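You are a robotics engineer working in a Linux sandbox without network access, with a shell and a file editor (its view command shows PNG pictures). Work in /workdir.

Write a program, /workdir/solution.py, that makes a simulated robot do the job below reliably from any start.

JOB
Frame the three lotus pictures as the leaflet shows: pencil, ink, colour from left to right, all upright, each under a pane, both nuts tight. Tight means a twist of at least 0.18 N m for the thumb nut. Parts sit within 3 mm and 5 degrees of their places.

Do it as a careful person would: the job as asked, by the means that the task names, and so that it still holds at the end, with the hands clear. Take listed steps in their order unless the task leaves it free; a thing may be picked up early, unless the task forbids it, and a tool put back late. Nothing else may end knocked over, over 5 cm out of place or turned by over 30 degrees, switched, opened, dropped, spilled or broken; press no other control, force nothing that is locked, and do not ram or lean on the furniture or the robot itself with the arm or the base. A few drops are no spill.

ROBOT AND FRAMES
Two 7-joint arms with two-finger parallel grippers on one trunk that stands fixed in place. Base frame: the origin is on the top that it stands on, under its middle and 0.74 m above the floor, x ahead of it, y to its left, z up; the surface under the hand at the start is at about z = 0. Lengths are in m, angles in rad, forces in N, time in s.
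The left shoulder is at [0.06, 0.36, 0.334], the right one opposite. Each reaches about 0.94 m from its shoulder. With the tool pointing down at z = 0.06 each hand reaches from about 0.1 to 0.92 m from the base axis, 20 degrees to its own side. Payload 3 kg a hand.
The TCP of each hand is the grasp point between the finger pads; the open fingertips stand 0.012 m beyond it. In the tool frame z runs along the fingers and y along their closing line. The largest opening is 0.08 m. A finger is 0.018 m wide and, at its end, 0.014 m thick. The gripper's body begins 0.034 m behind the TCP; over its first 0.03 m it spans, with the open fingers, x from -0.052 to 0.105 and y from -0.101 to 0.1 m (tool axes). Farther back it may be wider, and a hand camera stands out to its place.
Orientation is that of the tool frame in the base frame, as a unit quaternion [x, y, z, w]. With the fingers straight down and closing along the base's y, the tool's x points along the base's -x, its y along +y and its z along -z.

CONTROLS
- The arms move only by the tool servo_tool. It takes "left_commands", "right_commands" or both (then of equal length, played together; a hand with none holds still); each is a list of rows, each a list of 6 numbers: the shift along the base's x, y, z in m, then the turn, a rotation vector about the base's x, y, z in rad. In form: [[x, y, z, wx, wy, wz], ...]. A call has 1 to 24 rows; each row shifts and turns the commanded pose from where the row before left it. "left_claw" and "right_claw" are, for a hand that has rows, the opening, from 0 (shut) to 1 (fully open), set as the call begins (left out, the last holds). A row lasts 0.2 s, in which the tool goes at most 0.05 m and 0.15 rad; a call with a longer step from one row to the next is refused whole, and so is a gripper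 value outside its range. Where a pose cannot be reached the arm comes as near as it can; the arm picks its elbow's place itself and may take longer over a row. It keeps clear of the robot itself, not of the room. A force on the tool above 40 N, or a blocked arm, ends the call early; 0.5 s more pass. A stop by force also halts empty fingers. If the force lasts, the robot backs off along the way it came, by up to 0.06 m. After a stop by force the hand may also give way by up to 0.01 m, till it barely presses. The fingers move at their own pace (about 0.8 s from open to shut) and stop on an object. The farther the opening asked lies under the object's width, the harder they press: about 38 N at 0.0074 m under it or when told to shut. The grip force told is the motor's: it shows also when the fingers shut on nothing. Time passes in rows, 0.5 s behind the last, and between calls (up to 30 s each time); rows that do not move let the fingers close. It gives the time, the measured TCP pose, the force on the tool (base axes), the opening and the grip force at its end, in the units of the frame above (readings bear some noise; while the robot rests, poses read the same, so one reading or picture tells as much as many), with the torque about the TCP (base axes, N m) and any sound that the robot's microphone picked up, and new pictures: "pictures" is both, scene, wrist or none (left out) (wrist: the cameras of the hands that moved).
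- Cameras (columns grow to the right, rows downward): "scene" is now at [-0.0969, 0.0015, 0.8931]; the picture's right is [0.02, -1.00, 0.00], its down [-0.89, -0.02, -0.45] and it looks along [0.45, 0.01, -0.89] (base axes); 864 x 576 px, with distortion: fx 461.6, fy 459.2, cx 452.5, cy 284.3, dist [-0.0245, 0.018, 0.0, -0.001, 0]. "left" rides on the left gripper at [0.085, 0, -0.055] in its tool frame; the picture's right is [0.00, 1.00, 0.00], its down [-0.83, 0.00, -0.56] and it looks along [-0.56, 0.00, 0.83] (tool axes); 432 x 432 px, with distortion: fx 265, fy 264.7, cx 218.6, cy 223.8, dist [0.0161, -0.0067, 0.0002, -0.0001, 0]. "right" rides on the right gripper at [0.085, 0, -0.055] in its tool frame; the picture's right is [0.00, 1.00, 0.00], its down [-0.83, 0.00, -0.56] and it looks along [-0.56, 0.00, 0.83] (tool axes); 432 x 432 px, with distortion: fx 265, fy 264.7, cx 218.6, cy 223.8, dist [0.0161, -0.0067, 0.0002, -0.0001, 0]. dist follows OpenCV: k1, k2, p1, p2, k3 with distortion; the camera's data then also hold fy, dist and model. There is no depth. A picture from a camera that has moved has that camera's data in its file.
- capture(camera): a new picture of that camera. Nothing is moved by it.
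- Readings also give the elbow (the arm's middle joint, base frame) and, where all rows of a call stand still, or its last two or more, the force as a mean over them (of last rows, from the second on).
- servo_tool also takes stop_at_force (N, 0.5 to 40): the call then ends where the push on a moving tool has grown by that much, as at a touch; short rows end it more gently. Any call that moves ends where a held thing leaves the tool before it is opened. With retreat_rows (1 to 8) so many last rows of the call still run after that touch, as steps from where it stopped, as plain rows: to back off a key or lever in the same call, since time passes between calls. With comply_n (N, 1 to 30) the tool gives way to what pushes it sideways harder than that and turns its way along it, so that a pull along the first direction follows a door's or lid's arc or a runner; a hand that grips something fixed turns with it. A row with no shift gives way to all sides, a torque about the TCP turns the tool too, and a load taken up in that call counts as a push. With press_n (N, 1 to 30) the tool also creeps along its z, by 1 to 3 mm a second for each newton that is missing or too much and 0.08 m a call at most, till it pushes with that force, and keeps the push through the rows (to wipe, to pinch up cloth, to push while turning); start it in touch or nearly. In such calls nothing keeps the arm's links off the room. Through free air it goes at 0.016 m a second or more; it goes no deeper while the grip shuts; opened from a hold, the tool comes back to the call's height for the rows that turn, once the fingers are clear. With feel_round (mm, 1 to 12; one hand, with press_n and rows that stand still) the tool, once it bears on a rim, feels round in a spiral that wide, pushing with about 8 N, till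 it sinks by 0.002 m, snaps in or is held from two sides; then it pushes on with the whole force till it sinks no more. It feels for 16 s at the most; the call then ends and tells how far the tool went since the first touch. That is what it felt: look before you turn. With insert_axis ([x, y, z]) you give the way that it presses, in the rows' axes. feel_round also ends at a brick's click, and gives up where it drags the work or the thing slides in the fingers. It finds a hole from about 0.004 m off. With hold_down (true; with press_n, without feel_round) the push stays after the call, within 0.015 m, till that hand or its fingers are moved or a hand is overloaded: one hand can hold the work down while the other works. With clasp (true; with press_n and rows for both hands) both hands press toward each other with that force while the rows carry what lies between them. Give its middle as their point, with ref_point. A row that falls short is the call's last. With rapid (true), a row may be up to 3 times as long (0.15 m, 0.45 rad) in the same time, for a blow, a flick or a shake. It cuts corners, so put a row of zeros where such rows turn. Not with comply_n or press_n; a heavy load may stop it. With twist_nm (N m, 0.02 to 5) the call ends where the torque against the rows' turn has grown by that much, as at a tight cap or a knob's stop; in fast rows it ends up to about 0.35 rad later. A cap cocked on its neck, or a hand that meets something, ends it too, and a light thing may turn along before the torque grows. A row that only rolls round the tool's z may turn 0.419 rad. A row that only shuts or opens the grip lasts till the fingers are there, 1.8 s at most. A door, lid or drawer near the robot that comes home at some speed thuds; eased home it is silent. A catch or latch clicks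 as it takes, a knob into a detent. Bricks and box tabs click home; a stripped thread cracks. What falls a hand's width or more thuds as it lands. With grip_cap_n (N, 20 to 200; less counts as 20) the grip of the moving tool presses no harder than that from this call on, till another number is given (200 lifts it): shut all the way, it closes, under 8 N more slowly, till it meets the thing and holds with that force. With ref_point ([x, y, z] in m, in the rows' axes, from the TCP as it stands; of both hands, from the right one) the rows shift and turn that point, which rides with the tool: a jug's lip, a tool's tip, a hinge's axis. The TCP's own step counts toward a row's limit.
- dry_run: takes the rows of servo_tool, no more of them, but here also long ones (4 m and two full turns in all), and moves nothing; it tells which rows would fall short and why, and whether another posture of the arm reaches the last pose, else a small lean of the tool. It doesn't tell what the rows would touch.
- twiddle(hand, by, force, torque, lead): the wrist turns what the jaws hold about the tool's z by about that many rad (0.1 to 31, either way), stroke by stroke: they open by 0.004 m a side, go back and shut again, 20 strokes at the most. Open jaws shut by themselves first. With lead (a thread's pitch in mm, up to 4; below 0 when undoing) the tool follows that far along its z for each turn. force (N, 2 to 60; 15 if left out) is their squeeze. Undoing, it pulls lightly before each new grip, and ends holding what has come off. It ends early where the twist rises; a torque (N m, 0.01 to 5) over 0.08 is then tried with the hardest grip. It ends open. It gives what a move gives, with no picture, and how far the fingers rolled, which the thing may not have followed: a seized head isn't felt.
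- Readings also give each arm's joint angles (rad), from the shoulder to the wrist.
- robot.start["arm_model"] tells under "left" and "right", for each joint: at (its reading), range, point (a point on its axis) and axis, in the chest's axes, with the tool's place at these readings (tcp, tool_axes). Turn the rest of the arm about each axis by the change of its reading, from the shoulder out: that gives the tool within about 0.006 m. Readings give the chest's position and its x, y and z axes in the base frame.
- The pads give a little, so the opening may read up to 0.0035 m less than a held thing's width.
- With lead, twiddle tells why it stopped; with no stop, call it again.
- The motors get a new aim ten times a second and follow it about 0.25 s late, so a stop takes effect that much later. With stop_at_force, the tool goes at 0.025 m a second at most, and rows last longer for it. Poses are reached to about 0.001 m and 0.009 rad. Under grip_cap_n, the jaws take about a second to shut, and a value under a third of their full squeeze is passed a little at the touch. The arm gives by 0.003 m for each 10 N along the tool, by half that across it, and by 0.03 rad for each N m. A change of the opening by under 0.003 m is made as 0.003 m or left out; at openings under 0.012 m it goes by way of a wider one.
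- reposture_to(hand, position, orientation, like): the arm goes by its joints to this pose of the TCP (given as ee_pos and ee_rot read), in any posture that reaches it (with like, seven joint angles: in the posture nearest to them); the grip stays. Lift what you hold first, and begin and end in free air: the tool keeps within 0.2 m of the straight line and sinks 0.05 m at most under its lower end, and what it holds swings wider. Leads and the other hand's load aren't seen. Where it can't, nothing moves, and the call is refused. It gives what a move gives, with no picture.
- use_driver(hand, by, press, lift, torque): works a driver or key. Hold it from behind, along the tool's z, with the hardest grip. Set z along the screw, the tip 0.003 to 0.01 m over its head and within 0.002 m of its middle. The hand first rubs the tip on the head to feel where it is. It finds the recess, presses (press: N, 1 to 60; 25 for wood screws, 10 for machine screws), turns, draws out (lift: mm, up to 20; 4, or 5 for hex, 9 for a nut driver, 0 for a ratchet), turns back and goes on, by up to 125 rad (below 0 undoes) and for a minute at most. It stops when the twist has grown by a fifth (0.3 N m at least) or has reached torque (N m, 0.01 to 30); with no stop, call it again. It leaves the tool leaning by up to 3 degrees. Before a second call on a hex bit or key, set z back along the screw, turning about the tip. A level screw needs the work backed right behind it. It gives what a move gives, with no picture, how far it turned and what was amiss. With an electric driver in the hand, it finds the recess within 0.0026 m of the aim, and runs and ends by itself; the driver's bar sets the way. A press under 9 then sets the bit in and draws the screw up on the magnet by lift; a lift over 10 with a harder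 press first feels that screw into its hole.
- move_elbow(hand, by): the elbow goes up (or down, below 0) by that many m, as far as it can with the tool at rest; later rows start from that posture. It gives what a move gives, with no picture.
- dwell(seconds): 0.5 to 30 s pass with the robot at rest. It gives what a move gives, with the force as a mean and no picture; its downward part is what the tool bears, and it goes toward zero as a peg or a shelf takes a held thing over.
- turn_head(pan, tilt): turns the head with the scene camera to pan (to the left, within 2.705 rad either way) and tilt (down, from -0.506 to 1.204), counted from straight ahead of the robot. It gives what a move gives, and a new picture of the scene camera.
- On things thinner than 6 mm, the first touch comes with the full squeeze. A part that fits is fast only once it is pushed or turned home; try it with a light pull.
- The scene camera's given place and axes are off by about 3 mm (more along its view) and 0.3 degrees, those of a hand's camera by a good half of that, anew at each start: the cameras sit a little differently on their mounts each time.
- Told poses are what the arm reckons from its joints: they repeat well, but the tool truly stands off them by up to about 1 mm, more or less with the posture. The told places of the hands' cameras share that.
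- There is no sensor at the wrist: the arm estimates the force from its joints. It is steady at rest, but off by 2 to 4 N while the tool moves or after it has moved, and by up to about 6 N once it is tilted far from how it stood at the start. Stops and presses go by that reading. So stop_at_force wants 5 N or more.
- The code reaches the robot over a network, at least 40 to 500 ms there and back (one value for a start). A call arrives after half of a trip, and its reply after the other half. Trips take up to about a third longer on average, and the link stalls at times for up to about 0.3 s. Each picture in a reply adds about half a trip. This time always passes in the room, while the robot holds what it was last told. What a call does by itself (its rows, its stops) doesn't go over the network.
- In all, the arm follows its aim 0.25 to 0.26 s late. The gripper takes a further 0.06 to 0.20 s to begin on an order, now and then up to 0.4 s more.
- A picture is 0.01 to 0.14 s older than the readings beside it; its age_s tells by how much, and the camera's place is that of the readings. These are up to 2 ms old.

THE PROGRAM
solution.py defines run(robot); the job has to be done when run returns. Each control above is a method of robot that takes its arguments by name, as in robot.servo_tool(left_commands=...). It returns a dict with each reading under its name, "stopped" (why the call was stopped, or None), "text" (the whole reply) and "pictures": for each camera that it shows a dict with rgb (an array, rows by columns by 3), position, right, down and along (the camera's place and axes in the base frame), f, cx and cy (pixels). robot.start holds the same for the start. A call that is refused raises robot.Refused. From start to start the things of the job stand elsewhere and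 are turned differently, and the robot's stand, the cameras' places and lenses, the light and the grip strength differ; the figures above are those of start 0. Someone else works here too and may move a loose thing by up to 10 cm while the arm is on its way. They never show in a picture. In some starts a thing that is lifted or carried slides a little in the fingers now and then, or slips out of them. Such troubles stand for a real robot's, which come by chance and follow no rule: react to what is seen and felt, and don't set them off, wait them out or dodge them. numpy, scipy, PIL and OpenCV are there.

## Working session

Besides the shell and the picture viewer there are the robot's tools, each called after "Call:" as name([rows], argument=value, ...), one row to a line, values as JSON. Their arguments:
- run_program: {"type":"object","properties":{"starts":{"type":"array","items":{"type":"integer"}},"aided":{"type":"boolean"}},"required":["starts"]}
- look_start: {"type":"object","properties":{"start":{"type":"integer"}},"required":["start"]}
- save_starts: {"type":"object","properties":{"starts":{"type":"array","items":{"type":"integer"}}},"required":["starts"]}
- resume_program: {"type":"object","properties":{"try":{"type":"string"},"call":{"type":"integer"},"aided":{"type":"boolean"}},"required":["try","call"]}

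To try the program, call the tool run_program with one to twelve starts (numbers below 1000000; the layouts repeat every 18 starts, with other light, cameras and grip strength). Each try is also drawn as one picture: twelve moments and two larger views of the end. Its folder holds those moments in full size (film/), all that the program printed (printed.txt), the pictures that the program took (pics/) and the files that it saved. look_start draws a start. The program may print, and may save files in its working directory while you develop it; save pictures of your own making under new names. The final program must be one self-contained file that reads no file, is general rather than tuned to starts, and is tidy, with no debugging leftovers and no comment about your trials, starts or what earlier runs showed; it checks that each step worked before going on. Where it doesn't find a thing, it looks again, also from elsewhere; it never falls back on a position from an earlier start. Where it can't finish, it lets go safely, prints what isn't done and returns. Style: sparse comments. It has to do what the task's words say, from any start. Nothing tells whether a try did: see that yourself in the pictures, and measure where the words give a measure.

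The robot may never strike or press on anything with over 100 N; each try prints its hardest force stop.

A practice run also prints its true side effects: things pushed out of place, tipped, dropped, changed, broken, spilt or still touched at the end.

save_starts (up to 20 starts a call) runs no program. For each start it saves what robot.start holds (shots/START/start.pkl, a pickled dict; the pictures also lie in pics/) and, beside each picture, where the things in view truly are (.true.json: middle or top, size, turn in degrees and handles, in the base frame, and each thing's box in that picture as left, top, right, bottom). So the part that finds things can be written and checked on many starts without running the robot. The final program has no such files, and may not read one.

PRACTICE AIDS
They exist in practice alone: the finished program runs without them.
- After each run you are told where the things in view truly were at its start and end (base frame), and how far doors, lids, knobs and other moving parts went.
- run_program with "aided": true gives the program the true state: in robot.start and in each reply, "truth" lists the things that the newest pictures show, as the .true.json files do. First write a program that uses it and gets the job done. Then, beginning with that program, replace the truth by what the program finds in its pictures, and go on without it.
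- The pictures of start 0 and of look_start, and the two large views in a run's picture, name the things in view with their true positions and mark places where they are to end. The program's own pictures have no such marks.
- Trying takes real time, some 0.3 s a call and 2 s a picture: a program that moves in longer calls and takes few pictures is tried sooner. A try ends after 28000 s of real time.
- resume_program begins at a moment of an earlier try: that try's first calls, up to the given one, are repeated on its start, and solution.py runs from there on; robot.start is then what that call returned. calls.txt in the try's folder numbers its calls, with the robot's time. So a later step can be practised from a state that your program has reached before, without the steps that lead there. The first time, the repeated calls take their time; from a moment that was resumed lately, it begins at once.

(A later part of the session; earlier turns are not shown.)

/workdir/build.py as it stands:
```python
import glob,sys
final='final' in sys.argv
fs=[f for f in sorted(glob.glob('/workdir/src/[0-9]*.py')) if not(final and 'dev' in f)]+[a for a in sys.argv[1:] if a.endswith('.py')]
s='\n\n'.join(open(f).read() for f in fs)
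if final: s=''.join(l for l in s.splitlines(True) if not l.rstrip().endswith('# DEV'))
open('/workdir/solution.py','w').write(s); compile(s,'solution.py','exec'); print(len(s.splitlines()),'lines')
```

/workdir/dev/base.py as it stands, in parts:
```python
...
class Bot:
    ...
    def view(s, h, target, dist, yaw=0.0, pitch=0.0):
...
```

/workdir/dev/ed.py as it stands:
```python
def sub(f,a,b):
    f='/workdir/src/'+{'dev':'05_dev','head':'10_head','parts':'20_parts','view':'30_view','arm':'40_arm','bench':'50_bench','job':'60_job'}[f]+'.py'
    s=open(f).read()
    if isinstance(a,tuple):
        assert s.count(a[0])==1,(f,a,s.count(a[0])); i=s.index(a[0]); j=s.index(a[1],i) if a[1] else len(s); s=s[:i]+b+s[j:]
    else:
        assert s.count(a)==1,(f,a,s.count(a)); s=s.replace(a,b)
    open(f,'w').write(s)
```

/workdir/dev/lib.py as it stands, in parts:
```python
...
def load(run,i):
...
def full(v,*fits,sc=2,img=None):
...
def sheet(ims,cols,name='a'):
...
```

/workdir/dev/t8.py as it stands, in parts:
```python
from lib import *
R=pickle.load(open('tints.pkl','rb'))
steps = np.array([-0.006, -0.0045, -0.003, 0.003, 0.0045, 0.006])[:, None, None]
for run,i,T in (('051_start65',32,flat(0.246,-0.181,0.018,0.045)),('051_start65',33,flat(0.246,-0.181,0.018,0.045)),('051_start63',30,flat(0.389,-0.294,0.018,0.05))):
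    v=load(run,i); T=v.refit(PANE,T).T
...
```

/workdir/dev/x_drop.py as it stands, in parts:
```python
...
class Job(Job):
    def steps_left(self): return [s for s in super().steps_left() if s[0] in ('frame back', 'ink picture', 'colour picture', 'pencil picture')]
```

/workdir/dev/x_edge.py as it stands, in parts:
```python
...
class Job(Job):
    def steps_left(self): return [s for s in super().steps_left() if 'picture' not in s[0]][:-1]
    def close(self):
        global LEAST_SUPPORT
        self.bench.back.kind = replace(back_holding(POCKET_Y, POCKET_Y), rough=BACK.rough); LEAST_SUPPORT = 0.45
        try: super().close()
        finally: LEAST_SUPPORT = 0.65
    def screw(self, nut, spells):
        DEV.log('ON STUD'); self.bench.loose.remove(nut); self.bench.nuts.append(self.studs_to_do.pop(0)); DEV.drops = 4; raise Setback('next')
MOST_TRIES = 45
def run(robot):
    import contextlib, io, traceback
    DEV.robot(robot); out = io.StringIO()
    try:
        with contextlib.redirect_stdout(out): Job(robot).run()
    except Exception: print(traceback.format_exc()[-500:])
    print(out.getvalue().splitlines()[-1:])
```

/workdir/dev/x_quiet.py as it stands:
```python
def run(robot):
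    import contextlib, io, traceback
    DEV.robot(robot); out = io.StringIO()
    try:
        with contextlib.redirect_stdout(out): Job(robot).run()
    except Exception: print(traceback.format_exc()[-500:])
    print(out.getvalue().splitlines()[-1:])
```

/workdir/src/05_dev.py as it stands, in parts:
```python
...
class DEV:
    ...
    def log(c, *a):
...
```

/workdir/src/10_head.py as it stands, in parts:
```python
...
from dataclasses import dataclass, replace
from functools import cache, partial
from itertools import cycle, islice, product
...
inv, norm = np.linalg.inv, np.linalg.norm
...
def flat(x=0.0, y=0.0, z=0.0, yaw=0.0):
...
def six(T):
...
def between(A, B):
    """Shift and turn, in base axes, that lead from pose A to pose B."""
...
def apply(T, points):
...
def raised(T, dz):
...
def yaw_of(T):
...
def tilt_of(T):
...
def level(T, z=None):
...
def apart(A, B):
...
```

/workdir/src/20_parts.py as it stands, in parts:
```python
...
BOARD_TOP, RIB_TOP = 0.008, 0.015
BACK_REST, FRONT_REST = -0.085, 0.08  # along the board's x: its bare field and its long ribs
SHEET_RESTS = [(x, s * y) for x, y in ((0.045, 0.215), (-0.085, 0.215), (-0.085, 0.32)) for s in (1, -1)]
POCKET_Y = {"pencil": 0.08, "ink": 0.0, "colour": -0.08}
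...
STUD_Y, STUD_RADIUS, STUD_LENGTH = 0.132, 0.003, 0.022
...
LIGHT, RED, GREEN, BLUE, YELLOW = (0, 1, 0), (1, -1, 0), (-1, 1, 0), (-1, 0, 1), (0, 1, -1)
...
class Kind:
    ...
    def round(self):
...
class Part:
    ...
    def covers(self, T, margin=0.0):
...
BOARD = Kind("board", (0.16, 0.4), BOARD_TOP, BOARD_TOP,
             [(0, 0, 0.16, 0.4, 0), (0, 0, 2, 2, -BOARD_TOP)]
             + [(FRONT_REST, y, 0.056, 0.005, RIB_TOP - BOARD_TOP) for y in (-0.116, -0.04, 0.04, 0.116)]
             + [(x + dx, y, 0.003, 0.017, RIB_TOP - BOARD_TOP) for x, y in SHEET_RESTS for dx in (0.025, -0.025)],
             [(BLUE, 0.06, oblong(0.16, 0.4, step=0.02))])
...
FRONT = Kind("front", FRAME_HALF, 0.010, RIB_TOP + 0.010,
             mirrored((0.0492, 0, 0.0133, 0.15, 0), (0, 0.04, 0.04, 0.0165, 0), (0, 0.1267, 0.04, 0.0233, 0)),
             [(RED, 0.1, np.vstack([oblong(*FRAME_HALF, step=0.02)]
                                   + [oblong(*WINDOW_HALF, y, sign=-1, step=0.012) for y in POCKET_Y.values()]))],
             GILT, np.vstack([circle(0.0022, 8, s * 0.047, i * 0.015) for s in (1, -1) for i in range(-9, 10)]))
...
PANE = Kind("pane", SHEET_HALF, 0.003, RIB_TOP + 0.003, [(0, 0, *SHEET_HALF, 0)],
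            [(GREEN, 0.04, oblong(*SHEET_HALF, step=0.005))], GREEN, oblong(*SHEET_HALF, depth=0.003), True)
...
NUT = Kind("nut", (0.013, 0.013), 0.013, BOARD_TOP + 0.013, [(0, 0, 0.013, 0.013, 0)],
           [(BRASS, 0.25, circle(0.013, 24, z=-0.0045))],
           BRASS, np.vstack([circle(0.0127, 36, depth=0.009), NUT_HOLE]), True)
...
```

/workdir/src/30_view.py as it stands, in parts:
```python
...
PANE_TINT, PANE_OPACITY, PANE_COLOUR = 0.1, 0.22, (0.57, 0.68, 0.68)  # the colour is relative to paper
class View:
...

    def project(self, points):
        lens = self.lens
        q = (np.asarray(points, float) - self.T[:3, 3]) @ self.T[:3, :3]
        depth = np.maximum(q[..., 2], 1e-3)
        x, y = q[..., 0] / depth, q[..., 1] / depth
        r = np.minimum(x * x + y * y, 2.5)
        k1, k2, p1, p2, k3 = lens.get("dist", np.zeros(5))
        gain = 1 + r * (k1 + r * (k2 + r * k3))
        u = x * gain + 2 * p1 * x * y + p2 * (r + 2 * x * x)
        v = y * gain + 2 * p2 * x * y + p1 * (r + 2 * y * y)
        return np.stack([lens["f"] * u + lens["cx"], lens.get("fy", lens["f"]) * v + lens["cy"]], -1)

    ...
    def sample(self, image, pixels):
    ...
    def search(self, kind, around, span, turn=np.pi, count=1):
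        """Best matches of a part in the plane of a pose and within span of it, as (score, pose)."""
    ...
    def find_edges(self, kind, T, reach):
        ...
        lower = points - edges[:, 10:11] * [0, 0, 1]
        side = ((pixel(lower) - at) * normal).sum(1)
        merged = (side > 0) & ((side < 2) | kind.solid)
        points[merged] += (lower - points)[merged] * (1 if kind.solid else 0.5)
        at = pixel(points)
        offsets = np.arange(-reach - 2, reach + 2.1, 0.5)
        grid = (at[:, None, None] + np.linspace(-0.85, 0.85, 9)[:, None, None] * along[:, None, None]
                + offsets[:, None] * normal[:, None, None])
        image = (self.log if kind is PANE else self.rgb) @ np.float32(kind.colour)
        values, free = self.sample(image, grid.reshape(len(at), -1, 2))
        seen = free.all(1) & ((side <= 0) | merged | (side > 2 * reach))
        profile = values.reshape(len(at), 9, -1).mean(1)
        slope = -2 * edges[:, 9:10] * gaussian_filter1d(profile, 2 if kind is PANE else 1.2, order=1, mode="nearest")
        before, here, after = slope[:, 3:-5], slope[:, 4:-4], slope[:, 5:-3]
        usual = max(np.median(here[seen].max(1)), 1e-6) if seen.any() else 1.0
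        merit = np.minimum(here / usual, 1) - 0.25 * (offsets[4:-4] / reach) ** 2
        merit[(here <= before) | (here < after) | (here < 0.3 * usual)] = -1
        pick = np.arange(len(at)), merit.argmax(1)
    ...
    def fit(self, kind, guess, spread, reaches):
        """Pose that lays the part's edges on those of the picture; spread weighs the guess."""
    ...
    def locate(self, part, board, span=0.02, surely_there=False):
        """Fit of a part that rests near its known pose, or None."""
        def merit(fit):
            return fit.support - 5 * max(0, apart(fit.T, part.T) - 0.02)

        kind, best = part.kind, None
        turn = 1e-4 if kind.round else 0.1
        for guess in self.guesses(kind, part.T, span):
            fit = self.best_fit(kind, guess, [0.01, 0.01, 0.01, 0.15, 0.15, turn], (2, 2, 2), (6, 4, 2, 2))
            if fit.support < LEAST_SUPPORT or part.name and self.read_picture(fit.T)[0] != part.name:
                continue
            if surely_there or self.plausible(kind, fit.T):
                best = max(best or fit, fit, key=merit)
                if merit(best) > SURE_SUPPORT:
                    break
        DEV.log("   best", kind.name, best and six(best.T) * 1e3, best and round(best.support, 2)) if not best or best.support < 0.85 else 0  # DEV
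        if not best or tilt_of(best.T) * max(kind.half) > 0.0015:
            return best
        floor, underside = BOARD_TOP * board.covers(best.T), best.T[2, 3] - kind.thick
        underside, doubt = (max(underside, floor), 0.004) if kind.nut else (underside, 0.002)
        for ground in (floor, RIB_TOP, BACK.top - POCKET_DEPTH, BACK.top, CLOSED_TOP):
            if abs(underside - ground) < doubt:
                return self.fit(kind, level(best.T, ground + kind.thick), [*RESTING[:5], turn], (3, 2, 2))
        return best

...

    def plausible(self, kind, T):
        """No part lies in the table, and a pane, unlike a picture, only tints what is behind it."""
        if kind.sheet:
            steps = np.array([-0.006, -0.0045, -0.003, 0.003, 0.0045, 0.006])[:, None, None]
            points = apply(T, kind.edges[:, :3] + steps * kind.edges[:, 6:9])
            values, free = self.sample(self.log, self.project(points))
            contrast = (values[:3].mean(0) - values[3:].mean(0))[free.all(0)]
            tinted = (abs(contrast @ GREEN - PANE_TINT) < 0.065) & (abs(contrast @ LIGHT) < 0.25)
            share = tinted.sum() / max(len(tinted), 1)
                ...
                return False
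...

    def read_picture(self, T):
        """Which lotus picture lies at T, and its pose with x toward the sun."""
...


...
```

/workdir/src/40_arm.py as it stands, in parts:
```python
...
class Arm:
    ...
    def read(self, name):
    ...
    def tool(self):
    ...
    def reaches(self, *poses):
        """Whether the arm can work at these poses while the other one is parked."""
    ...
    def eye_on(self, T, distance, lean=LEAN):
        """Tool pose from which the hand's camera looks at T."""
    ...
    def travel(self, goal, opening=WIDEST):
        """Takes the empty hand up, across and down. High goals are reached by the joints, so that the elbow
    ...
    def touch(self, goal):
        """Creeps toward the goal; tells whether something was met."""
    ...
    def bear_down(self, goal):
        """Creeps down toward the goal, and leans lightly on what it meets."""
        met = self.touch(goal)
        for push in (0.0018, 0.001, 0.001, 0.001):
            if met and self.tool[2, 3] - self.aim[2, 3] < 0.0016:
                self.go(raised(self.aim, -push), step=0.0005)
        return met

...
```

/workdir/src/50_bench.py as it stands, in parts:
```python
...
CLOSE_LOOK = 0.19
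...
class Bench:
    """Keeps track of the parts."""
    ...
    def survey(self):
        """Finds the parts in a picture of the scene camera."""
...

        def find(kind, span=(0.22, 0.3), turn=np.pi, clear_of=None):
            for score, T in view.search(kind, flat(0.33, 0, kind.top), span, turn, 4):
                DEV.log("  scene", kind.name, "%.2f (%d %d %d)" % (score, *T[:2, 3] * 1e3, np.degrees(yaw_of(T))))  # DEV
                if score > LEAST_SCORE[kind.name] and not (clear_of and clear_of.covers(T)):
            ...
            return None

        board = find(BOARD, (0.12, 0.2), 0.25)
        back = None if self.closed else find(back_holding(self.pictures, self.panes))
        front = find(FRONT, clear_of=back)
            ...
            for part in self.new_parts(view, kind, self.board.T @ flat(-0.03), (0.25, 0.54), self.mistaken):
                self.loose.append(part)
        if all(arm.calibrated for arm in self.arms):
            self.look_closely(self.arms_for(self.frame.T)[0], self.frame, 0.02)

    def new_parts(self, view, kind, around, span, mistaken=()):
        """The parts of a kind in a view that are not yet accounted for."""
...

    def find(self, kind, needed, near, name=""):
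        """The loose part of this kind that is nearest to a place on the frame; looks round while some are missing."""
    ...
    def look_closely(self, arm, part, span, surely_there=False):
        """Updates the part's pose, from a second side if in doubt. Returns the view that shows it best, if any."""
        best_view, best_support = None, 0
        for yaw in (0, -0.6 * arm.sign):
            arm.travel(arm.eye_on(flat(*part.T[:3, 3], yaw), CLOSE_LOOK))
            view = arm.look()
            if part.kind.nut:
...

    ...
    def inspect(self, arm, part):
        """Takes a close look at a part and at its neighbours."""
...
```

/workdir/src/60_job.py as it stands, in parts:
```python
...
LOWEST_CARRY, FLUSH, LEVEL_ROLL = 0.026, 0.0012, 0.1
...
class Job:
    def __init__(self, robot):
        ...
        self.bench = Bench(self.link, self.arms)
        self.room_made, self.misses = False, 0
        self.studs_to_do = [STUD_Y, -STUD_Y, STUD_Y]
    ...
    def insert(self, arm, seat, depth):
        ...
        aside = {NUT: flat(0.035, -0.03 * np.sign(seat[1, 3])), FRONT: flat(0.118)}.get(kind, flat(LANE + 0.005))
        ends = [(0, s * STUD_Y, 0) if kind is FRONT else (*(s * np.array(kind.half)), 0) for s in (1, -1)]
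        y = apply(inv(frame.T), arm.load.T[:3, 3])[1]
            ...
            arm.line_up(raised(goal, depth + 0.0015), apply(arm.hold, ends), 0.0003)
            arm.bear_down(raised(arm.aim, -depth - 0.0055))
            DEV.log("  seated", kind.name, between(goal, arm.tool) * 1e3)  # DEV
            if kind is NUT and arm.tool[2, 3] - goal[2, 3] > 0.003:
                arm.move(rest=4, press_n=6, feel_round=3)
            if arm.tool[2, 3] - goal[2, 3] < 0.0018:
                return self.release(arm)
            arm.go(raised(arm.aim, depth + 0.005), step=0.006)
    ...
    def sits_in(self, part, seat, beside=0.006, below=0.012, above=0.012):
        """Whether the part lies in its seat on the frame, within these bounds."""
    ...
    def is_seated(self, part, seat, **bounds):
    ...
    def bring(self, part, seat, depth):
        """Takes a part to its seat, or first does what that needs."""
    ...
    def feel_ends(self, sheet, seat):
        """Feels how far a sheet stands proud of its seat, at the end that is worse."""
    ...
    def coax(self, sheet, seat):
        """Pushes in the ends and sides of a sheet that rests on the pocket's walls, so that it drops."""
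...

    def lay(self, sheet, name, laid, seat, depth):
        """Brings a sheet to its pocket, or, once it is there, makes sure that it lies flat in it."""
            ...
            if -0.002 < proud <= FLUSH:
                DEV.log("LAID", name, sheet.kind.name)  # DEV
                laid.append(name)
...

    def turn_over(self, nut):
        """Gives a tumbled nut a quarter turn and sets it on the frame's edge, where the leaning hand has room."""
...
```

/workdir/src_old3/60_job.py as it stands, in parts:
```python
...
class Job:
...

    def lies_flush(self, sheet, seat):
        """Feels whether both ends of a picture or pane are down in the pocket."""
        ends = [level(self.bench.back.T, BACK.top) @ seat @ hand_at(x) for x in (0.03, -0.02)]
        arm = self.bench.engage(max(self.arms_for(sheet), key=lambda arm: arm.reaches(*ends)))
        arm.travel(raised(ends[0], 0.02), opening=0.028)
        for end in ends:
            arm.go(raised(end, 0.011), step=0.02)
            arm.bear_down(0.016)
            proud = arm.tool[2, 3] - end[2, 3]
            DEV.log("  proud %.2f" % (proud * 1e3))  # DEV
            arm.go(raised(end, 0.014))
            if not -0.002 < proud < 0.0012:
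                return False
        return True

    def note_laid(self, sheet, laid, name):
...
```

```bash
cd /workdir/dev && cat > e3.py <<'EOF'
from ed import sub
sub('view',('    def plausible(self, kind, T):','    def read_picture'),'''    def plausible(self, kind, T, least_tinted=0.8):
        """No part lies in the table, and a pane, unlike a picture, only tints what is behind it."""
        if kind.sheet:
            steps = np.array([-0.006, -0.0045, -0.003, 0.003, 0.0045, 0.006])[:, None, None]
            points = apply(T, kind.edges[:, :3] + steps * kind.edges[:, 6:9])
            values, free = self.sample(np.dstack([self.tint, self.log[..., 1]]), self.project(points))
            tint, light = (values[:3].mean(0) - values[3:].mean(0))[free.all(0)].T
            share = ((abs(tint - PANE_TINT) < 0.065) & (light > -0.25) & (light < 0.4)).sum() / max(len(tint), 1)
            self.share = share  # DEV
            if share <= least_tinted if kind is PANE else share > 0.5:
                return False
        return T[2, 3] > kind.thick - 0.005

''')
sub('view','if surely_there or self.plausible(kind, fit.T):','if surely_there or self.plausible(kind, fit.T, 0.65):')
sub('view','''        image = (self.log if kind is PANE else self.rgb) @ np.float32(kind.colour)
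''','''        image = self.tint if kind is PANE else self.rgb @ np.float32(kind.colour)
''')
sub('view','''    def project(self, points):
''','''    @cached_property
    def tint(self):
        """Green over red. Burnt-out wood counts like the brightest wood that is not."""
        tint, red = self.log @ np.float32(GREEN), self.rgb[..., 0]
        bright = tint[(red > 235) & (red < 250)]
        return np.where(red < 250, tint, np.minimum(tint, np.percentile(bright, 30))) if bright.size else tint

    def project(self, points):
''')
sub('head','import cache, partial','import cache, cached_property, partial')
EOF
python e3.py; cat > t6.py <<'EOF'
from lib import *
DEV.log=lambda *a:0
board=Part(BOARD,flat(0.332,-0.081,BOARD_TOP,0.05)); ims=[]
for i in (30,31,39,40,54,57,59,60,68,71,73,75):
    v=load('051_start63',i)
    for p in ((0.389,-0.2935),(0.264,-0.405),(0.259,-0.3005)):
        T=flat(*p,0.018,0.05); px=v.project(apply(T,PANE.edges[:,:3]))
        if px.min()<5 or px.max()>425: continue
        f=v.locate(Part(PANE,T@flat(0.002,0.002)),board,0.045)
        print(i,p,f and (between(T,f.T)*1e3,round(f.support,2),round(float(v.share),2)), v.tint.dtype)
    if i in (30,59): ims+=[full(v,sc=1),full(v,sc=1,img=np.dstack([v.tint*700+180]*3))]
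sheet(ims,2)
R=pickle.load(open('tints.pkl','rb')); S={}
key=None
for r in R:
    if key!=r[:2]: key=r[:2]; v=load(*key)
    if r[2]=='close' and r[3] and r[5][2,3]>0.021: continue
    v.plausible(PANE,r[5]); S.setdefault((r[2],r[3]),[]).append((v.share,r[0][1:].replace('start',''),r[1]))
for k,x in S.items():
    x=sorted(x); x=x[:12] if k[1] else x[::-1][:12]; print(k,' '.join('%.2f'%a[0] for a in x),[a[1:] for a in x[:5]])
EOF
python t6.py
```

```text
30 (0.389, -0.2935) (array([-0.45,  0.1 , -0.1 , -0.  ,  0.01, -0.74]), 1.0, 1.0) float32
31 (0.389, -0.2935) (array([-0.26,  0.28, -0.12, -0.02,  0.01, -1.23]), 0.85, 1.0) float32
39 (0.389, -0.2935) (array([-0.44,  0.08, -0.09, -0.  ,  0.01,  0.08]), 1.0, 1.0) float32
40 (0.389, -0.2935) None float32
54 (0.389, -0.2935) (array([-0.29,  0.37, -0.12,  0.  ,  0.01, -1.71]), 0.96, 1.0) float32
57 (0.389, -0.2935) (array([-0.41,  0.09, -0.21,  0.  ,  0.13,  1.66]), 0.81, 1.0) float32
59 (0.264, -0.405) None float32
59 (0.259, -0.3005) (array([-0.19,  0.16, -0.99, 57.23, 18.85,  4.36]), 0.81, 0.98) float32
60 (0.264, -0.405) None float32
60 (0.259, -0.3005) (array([  0.19,  -0.39,  -0.96, 228.39, 120.42,   4.94]), 0.89, 1.0) float32
68 (0.264, -0.405) None float32
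68 (0.259, -0.3005) (array([  0.38,  -0.33,   0.57, 224.47, 117.18,   4.53]), 0.81, 0.95) float32
71 (0.259, -0.3005) (array([-0.02,  0.14, -0.15,  0.02,  0.08,  1.33]), 0.94, 1.0) float32
73 (0.264, -0.405) (array([ 0.29, -0.41, -0.13,  0.  ,  0.05,  3.46]), 1.0, 1.0) float32
73 (0.259, -0.3005) None float32
75 (0.264, -0.405) (array([ 0.57, -0.42, -0.23, -0.03,  0.14,  1.76]), 1.0, 1.0) float32
('scene', False) 0.84 0.80 0.80 0.77 0.77 0.77 0.75 0.75 0.75 0.73 0.70 0.68 [('43_56', 1), ('51_62', 1), ('22_10', 1), ('38_22', 1), ('33_29', 1)]
('scene', True) 0.00 0.00 0.00 0.43 0.80 0.86 0.89 0.89 0.89 0.89 0.89 0.91 [('21_0', 1), ('33_35', 1), ('41_40', 1), ('41_36', 1), ('21_9', 1)]
('scenepic', False) 0.07 0.05 0.05 0.05 0.05 0.05 0.05 0.05 0.05 0.05 0.05 0.05 [('40_27', 1), ('51_68', 1), ('51_65', 1), ('51_64', 1), ('43_57', 1)]
('closepic', False) 1.00 0.98 0.37 0.32 0.16 0.16 0.11 0.11 0.09 0.07 0.05 0.05 [('41_40', 38), ('41_40', 39), ('38_20', 20), ('38_20', 18), ('40_31', 34)]
('close', True) 0.75 0.80 0.84 0.93 0.93 0.93 0.93 0.95 0.95 0.95 0.98 0.98 [('39_28', 40), ('40_0', 72), ('23_14', 43), ('40_0', 58), ('40_0', 60)]
('close', False) 0.50 0.46 0.46 0.45 0.41 0.39 0.37 0.35 0.34 0.31 0.31 0.29 [('51_68', 26), ('41_39', 29), ('20_3', 33), ('40_27', 41), ('33_21', 31)]
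('scenepic', True) 0.00 0.00 0.05 1.00 1.00 1.00 [('21_0', 1), ('33_35', 1), ('41_40', 1), ('33_35', 1), ('41_40', 1)]
```

View /workdir/pics/a.png

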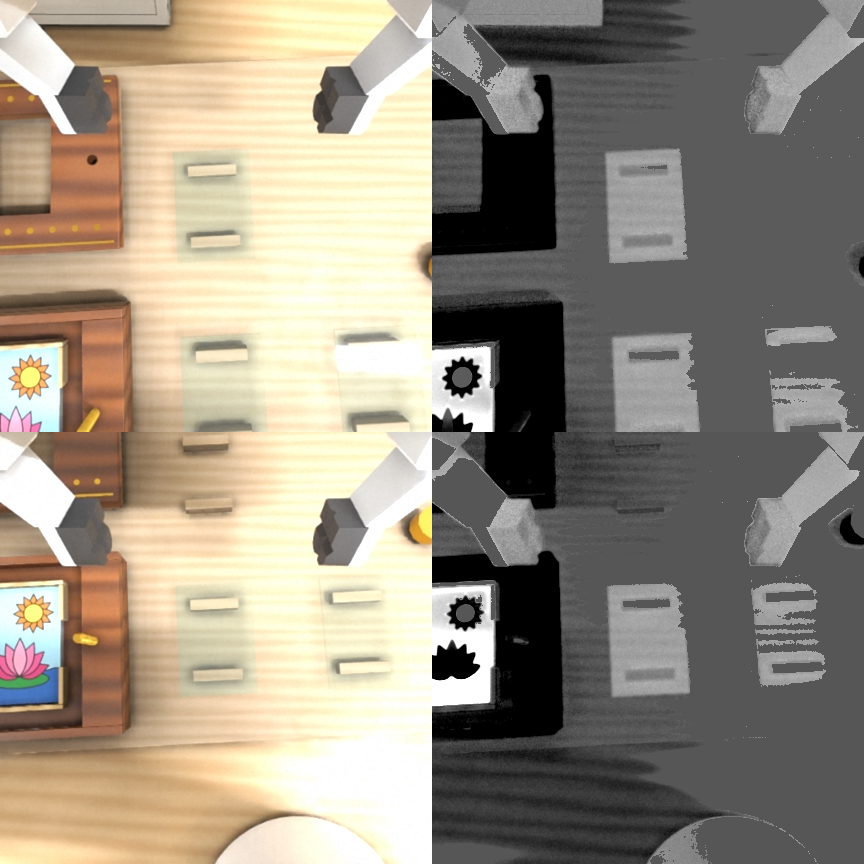

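```bash
cd /workdir/dev && cat > t6.py <<'EOF'
import re,glob,numpy as np
def nums(s): return np.array([float(x) for x in re.findall(r'-?\d+\.?\d*',s)])
D={}
for f in sorted(glob.glob('/workdir/runs/0[345]*/log.txt')):
    if int(f.split('/')[3][:3])<38: continue
    L=open(f).read().splitlines()
    for i,l in enumerate(L):
        m=re.search(r'seated (\w+) \[([^\]]*)',l)
        if m and not('051_start58' in f and m[1]=='front'):
            p=re.search(r'servo_tool \w+ \[([^\]]*)',L[i-1])
            D.setdefault(m[1],[]).append((nums(p[1])[2] if p else 0,nums(m[2])[2],f.split('/')[3][1:].replace('start','')))
for k,x in D.items():
    x.sort(); a=np.array([r[:2] for r in x]); print(k,len(x),'touch z',np.percentile(a[:,0],[0,2,10,50,90,98]).round(1),'final',np.percentile(a[:,1],[2,10,50,90]).round(1)); print('  ',' '.join('%.1f/%.1f'%r[:2] for r in x[-22:]))
EOF
python t6.py
```

```text
picture 166 touch z [34.9 34.9 35.  35.3 35.9 38.8] final [-0.3 -0.   0.3  0.8]
   35.7/0.6 35.7/0.9 35.8/0.1 35.8/0.2 35.9/0.0 35.9/0.3 35.9/0.4 36.0/0.1 36.0/0.2 36.1/0.1 36.1/0.5 36.3/0.3 36.4/0.5 36.7/0.3 37.3/2.5 37.4/0.4 37.5/0.0 38.2/3.0 39.1/3.8 39.4/2.1 41.6/6.5 42.6/6.8
pane 134 touch z [38.5 38.7 38.8 39.2 39.7 40.4] final [-0.6 -0.4  0.1  0.5]
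   39.4/0.8 39.5/0.4 39.5/0.5 39.5/0.9 39.6/-0.4 39.7/-0.2 39.7/0.1 39.7/0.1 39.7/0.2 39.7/0.4 39.7/0.6 39.8/0.3 39.9/-0.0 39.9/0.0 40.0/0.1 40.2/-0.3 40.3/-1.2 40.4/-0.5 40.4/-0.4 40.4/-0.4 41.1/-0.6 41.4/1.2
nut 81 touch z [56.5 56.5 57.  57.7 63.1 63.6] final [-0.3  0.2  0.8  6.3]
   62.3/5.6 62.3/5.8 62.4/6.1 62.5/1.4 62.7/0.5 62.7/1.6 62.7/2.2 62.7/6.8 62.8/6.8 62.8/6.8 62.9/7.0 63.0/2.1 63.1/6.2 63.1/6.5 63.2/2.1 63.2/6.9 63.3/6.0 63.4/5.2 63.5/1.4 63.5/5.9 63.7/6.3 63.8/6.5
front 40 touch z [41.4 42.7 43.4 43.8 44.6 49.5] final [-0.5  0.3  0.5  0.8]
   43.8/0.6 43.8/0.6 43.8/0.6 43.8/0.7 43.9/-0.1 43.9/0.2 43.9/0.3 44.0/0.4 44.0/0.6 44.0/0.7 44.0/0.7 44.1/0.3 44.1/0.6 44.1/0.6 44.2/0.6 44.2/0.8 44.6/0.5 44.6/0.8 45.0/0.8 45.4/2.4 45.5/1.9 63.5/16.1
```

```bash
cd /workdir/dev && cat > e4.py <<'EOF'
from ed import sub
# contact-free seating
sub('arm','''        """Creeps down toward the goal, and leans lightly on what it meets."""
        met = self.touch(goal)
        for push in (0.0018, 0.001, 0.001, 0.001):
            if met and self.tool[2, 3] - self.aim[2, 3] < 0.0016:
''','''        """Creeps down toward the goal, and leans lightly on what it meets before it is there."""
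        met = self.touch(goal)
        for push in (0.0018, 0.001, 0.001, 0.001):
            if met and goal[2, 3] + 0.001 < self.tool[2, 3] < self.aim[2, 3] + 0.0016:
''')
sub('job','''            arm.bear_down(raised(arm.aim, -depth - 0.0055))
''','''            (arm.touch if kind is FRONT else arm.bear_down)(raised(arm.aim, short - depth - 0.0015))
''')
sub('job','''            if arm.tool[2, 3] - goal[2, 3] < 0.0018:
''','''            if arm.tool[2, 3] - goal[2, 3] < max(0.0018, short + 0.001):
''')
sub('job','''        ends = [(0, s * STUD_Y''','''        short = {NUT: -0.004, FRONT: 0.002}.get(kind, 0.0007)  # flat parts are let go just short of touching
        ends = [(0, s * STUD_Y''')
# third side
sub('bench','''        """Updates the part's pose, from a second side if in doubt. Returns the view that shows it best, if any."""
        best_view, best_support = None, 0
        for yaw in (0, -0.6 * arm.sign):
            arm.travel(arm.eye_on(flat(*part.T[:3, 3], yaw), CLOSE_LOOK))
''','''        """Updates the part's pose, from other sides if in doubt. Returns the view that shows it best, if any."""
        best_view, best_support = None, 0
        eyes = [arm.eye_on(flat(*part.T[:3, 3], yaw * arm.sign), CLOSE_LOOK) for yaw in (0, -0.6, 0.6)]
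        for eye in eyes if part.kind is PANE and arm.reaches(eyes[2]) else eyes[:2]:
            arm.travel(eye)
''')
# board
sub('bench','''        def find(kind, span=(0.22, 0.3), turn=np.pi, clear_of=None):
            for score, T in view.search(kind, flat(0.33, 0, kind.top), span, turn, 4):
''','''        def find(kind, span=(0.22, 0.3), turn=np.pi, around=flat(0.33), clear_of=None):
            for score, T in view.search(kind, level(around, kind.top), span, turn, 4):
''')
sub('bench','''        board = find(BOARD, (0.12, 0.2), 0.25)
''','''        board = self.board and find(BOARD, (0.006, 0.006), 0.01, self.board.T) or find(BOARD, (0.12, 0.2), 0.25)
''')
sub('bench','''                self.loose.append(part)
        if all(arm.calibrated''','''                self.loose.append(part)
        self.align_board()
        if all(arm.calibrated''')
sub('bench','''    def new_parts(self''','''    def align_board(self):
        """The board's edges are faint, so its place is taken from the sheets on its rests while there are enough."""
        sheets = [apply(inv(self.board.T), part.T[:3, 3])[:2] for part in self.loose if part.kind.sheet]
        shifts = [sheet - rest for sheet in sheets for rest in SHEET_RESTS]
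        most = max(([b for b in shifts if norm(a - b) < 0.012] for a in shifts), key=len, default=[])
        DEV.log("  align", len(most), np.mean(most, 0) * 1e3 if most else 0)  # DEV
        if len(most) > len(SHEET_RESTS) // 2:
            self.board.T = self.board.T @ flat(*np.mean(most, 0))

    def new_parts(self''')
# close
sub('job',('    def close(self):','    def turn_over'),'''    def close(self):
        """Puts on the front. Before another try, makes sure that no pane has come up."""
        bench, seat = self.bench, flat(z=FRONT.thick)
        bench.closed = self.is_seated(bench.front, seat, beside=0.015, below=0.002, above=0.002)
        if bench.closed:
            return
        if self.front_tried and not bench.back.covers(bench.front.T, 0.08):
            self.inspect(bench.back)
            for pocket in (flat(y=y) for y in POCKET_Y.values()):
                self.lies_flush(Part(PANE, bench.back.T @ pocket), pocket)
        self.front_tried = True
        self.bring(bench.front, seat, STUD_LENGTH)

''')
sub('job',('    def lay(self, sheet','                DEV.log("LAID"'),'''    def lies_flush(self, sheet, seat):
        """Whether a sheet lies flat in its pocket, if need be after coaxing."""
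        proud = self.feel_ends(sheet, seat)
        if proud > FLUSH:
            self.coax(sheet, seat)
            self.inspect(self.bench.back)
            proud = self.feel_ends(sheet, seat)
        return -0.002 < proud <= FLUSH

    def lay(self, sheet, name, laid, seat, depth):
        """Brings a sheet to its pocket, or, once it is there, makes sure that it lies flat in it."""
        bench = self.bench
        if self.sits_in(sheet, seat):
            if self.lies_flush(sheet, seat):
''')
sub('job','self.room_made, self.misses = False, 0','self.room_made, self.front_tried, self.misses = False, False, 0')
EOF
python e4.py; cd ..; for r in runs/04[13]*/log.txt runs/051*/log.txt; do grep -h "scene board" $r | sed 's/.*(//; s/)//' | awk 'NR==1{x=$1;y=$2} {d=($1-x)^2+($2-y)^2; if(d>m)m=d} END{printf "%d ", sqrt(m)}'; done
```

```text
10 7 2 0 8 0 0 0 2 0 0 0 0 7 2 0 0 0 0 0 4 0 0 10 4 66 10 7 0 2 0 4 0 0 0 5 
```

```bash
cd /workdir/dev && cat > e5.py <<'EOF'
from ed import sub
sub('job','''                    self.bench.survey()
                    surveyed = True
                steps[0][1]()
''','''                    self.bench.survey()
                    surveyed, self.room_made = True, self.room_made and not self.bench.back_astray()
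                self.steps_left()[0][1]()
''')
sub('job','''            if apart(rest, part.T) > 0.02 or abs(yaw_of(inv(rest) @ part.T)) > 0.1:
''','''            if apart(rest, part.T) > 0.02 or abs(yaw_of(inv(rest) @ part.T)) > 0.1 or tilt_of(part.T) > 0.03:
''')
sub('bench','''    def arms_for(self, T):
''','''    def back_astray(self):
        off = inv(self.board.T @ flat(BACK_REST)) @ self.back.T
        return not self.closed and (norm(off[:2, 3]) > 0.045 or abs(yaw_of(off)) > 0.3 or tilt_of(off) > 0.03)

    def arms_for(self, T):
''')
EOF
python e5.py; cd ..; python build.py dev/x_quiet.py; cd dev; cat > t6.py <<'EOF'
from lib import *
import os
class L:
    def __call__(s,*a,**k): return {'pictures':{'scene':s.v.lens}}
for run in sorted(glob.glob('/workdir/runs/051*')+glob.glob('/workdir/runs/043*')):
    l=L(); l.v=load(os.path.basename(run),1); b=Bench(l,[]); b.look_closely=lambda *a:0; b.arms_for=lambda T:[0]
    DEV.keep=lambda v:0; DEV.log=lambda *a: print(os.path.basename(run)[-2:],*a,end=' ') if 'align' in a[0] else 0
    b.survey(); print(six(b.board.T)[[0,1,5]]*1e3,end=' '); b.survey(); print(six(b.board.T)[[0,1,5]]*1e3)
EOF
python t6.py
```

```text
1499 lines
18   align 5 [-1.   0.2] [355.   32.2   0. ] 18   align 5 [ 1.  -0.2] [356.  32.   0.]
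46   align 6 [0.33 0.33] [346.33  84.34   9.28] 46   align 6 [-1.   -0.33] [345.33  83.99   9.28]
48   align 6 [-1.33 -1.33] [352.67  38.67   0.  ] 48   align 6 [-2.   -1.67] [352.67  39.     0.  ]
49   align 6 [ 1.33 -0.33] [351.33 -60.33   0.  ] 49   align 6 [-0.67  0.33] [350.67 -60.     0.  ]
50   align 6 [-1.67 -1.67] [328.32  72.35  -9.28] 50   align 6 [ 0. -2.] [328.32  72.35  -9.28]
51   align 6 [-2.67 -1.  ] [351.33  29.     0.  ] 51   align 6 [-2.  0.] [351.33  29.     0.  ]
52   align 6 [-0.33 -1.67] [321.65  36.34  -9.28] 52   align 6 [ 0.33 -2.  ] [321.97  36.33 -18.57]
53   align 6 [0.67 0.33] [334.67  24.33  -9.28] 53   align 6 [ 0.33 -2.  ] [335.    24.32  -9.28]
54   align 5 [0.6 0.2] [360.6  34.2   0. ] 54   align 5 [-0.2 -0.2] [360.4  34.    0. ]
55   align 6 [ 0. -1.] [354.  31.   0.] 55   align 6 [-0.   -1.67] [354.    31.33   0.  ]
56   align 6 [-4.  0.] [348.    32.11 -27.85] 56   align 6 [-4.  0.] [348.    32.11 -27.85]
57   align 6 [-5.33 -0.67] [332.63  27.68 -64.99] 57   align 6 [-4.67  0.  ] [331.97  27.72 -64.99]
58   align 5 [-2.6  1.2] [337.42  73.25 -18.57] 58   align 5 [-1.   2.4] [336.41  73.66  -9.28]
59   align 6 [-69.33  -0.  ] [336.69  37.93 -27.85] 59   align 6 [-0.   -2.67] [336.65  37.27 -37.14]
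60   align 6 [-2. -0.] [360.   -60.02   9.28] 60   align 6 [-2.  0.] [360.   -60.02   9.28]
61   align 6 [-1.33  0.33] [360.67  84.35  -9.28] 61   align 6 [-1.67  0.33] [361.01  84.68  -9.28]
62   align 6 [-2. -2.] [333.93  40.08 -37.14] 62   align 5 [-7.4 -2.8] [332.45  39.47 -55.71]
63   align 5 [-1.4  0.8] [328.56 -79.28  55.71] 63   align 5 [-0.2 -0.4] [328.38 -79.69  46.42]
64   align 5 [-0.2 -0. ] [347.8  84.    0. ] 64   align 5 [0.2 0. ] [348.  84.   0.]
65   align 6 [-0.33 -1.33] [319.72  36.66  37.14] 65   align 6 [-0.33  0.  ] [319.38  36.64  37.14]
66   align 6 [-0.   -0.67] [348.01  39.33   9.28] 66   align 6 [-0.   -0.67] [348.01  38.67   9.28]
67   align 6 [-0.33  0.67] [351.67 -53.33   0.  ] 67   align 6 [0.   0.33] [351.67 -53.     0.  ]
68   align 6 [ 0.33 -0.  ] [340.33  78.     0.  ] 68   align 6 [-0.  0.] [340.33  78.     0.  ]
69   align 6 [-1.    1.67] [344.98  23.66   9.28] 69   align 6 [-1.33  2.  ] [345.65  23.66   9.28]
```

```bash
cd /workdir/dev && cat > e6.py <<'EOF'
from ed import sub
sub('bench',('        shifts = [sheet - rest','    def new_parts'),'''        pairs = [(*(sheet - rest), rest[1]) for sheet in sheets for rest in SHEET_RESTS]
        alike = max(([b for b in pairs if norm(np.subtract(a, b)[:2]) < 0.015] for a in pairs), key=len, default=[])
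        if len(alike) > len(SHEET_RESTS) // 2:
            dx, dy, y = np.transpose(alike)
            slope, shift = np.polyfit(y, dx, 1)
            DEV.log("  align", len(alike), "%.1f %.1f %.1f" % (shift * 1e3, dy.mean() * 1e3, -slope * 1e3))  # DEV
            self.board.T = self.board.T @ flat(shift, dy.mean(), 0, -slope)

''')
sub('bench','(0.006, 0.006), 0.01, self.board.T)','(0.004, 0.004), 0, self.board.T)')
EOF
python e6.py; python t6.py | sed 's/  */ /g' | tail -12; cd ..; python build.py dev/x_quiet.py
```

```text
58 align 5 -3.1 1.2 8.4 [336.89 73.26 -10.2 ] 58 align 5 -0.7 2.4 1.1 [336.22 73.66 -9.07]
59 align 6 -69.3 -0.0 -12.1 [336.69 37.93 -39.94] 59 align 6 -0.3 -2.7 2.7 [336.33 37.28 -37.19]
60 align 6 -2.0 -0.0 -3.8 [360. -60.02 5.44] 60 align 6 0.0 0.0 1.6 [360. -60.02 7.08]
61 align 6 -1.3 0.3 1.1 [360.67 84.35 -8.18] 61 align 6 -2.0 0.3 1.1 [360.67 84.68 -7.08]
62 align 6 -2.0 -2.0 3.8 [333.93 40.08 -33.29] 62 align 6 -2.0 -2.0 1.1 [333.93 40.08 -32.19]
63 align 5 -1.8 0.8 -6.1 [328.17 -79.3 49.61] 63 align 5 1.0 -0.0 0.0 [329.17 -79.25 49.61]
64 align 5 -0.4 -0.0 3.1 [347.6 84. 3.05] 64 align 5 -1.0 0.0 -0.0 [346.6 84. 3.05]
65 align 6 -0.3 -1.3 2.7 [319.72 36.66 39.88] 65 align 6 -0.7 0.0 -1.1 [319.05 36.63 38.78]
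66 align 6 -0.0 -0.7 -3.8 [348.01 39.33 5.44] 66 align 6 0.3 -0.3 0.5 [348.34 39. 5.97]
67 align 6 -0.3 0.7 2.7 [351.67 -53.33 2.75] 67 align 6 -0.7 0.3 1.6 [351. -53. 4.39]
68 align 6 0.3 -0.0 -5.5 [340.33 78. -5.49] 68 align 6 0.7 0.0 1.1 [341. 78. -4.39]
69 align 6 -1.0 1.7 -0.0 [344.98 23.66 9.28] 69 align 6 -1.3 2.0 -1.1 [345.65 23.66 8.18]
1501 lines
```

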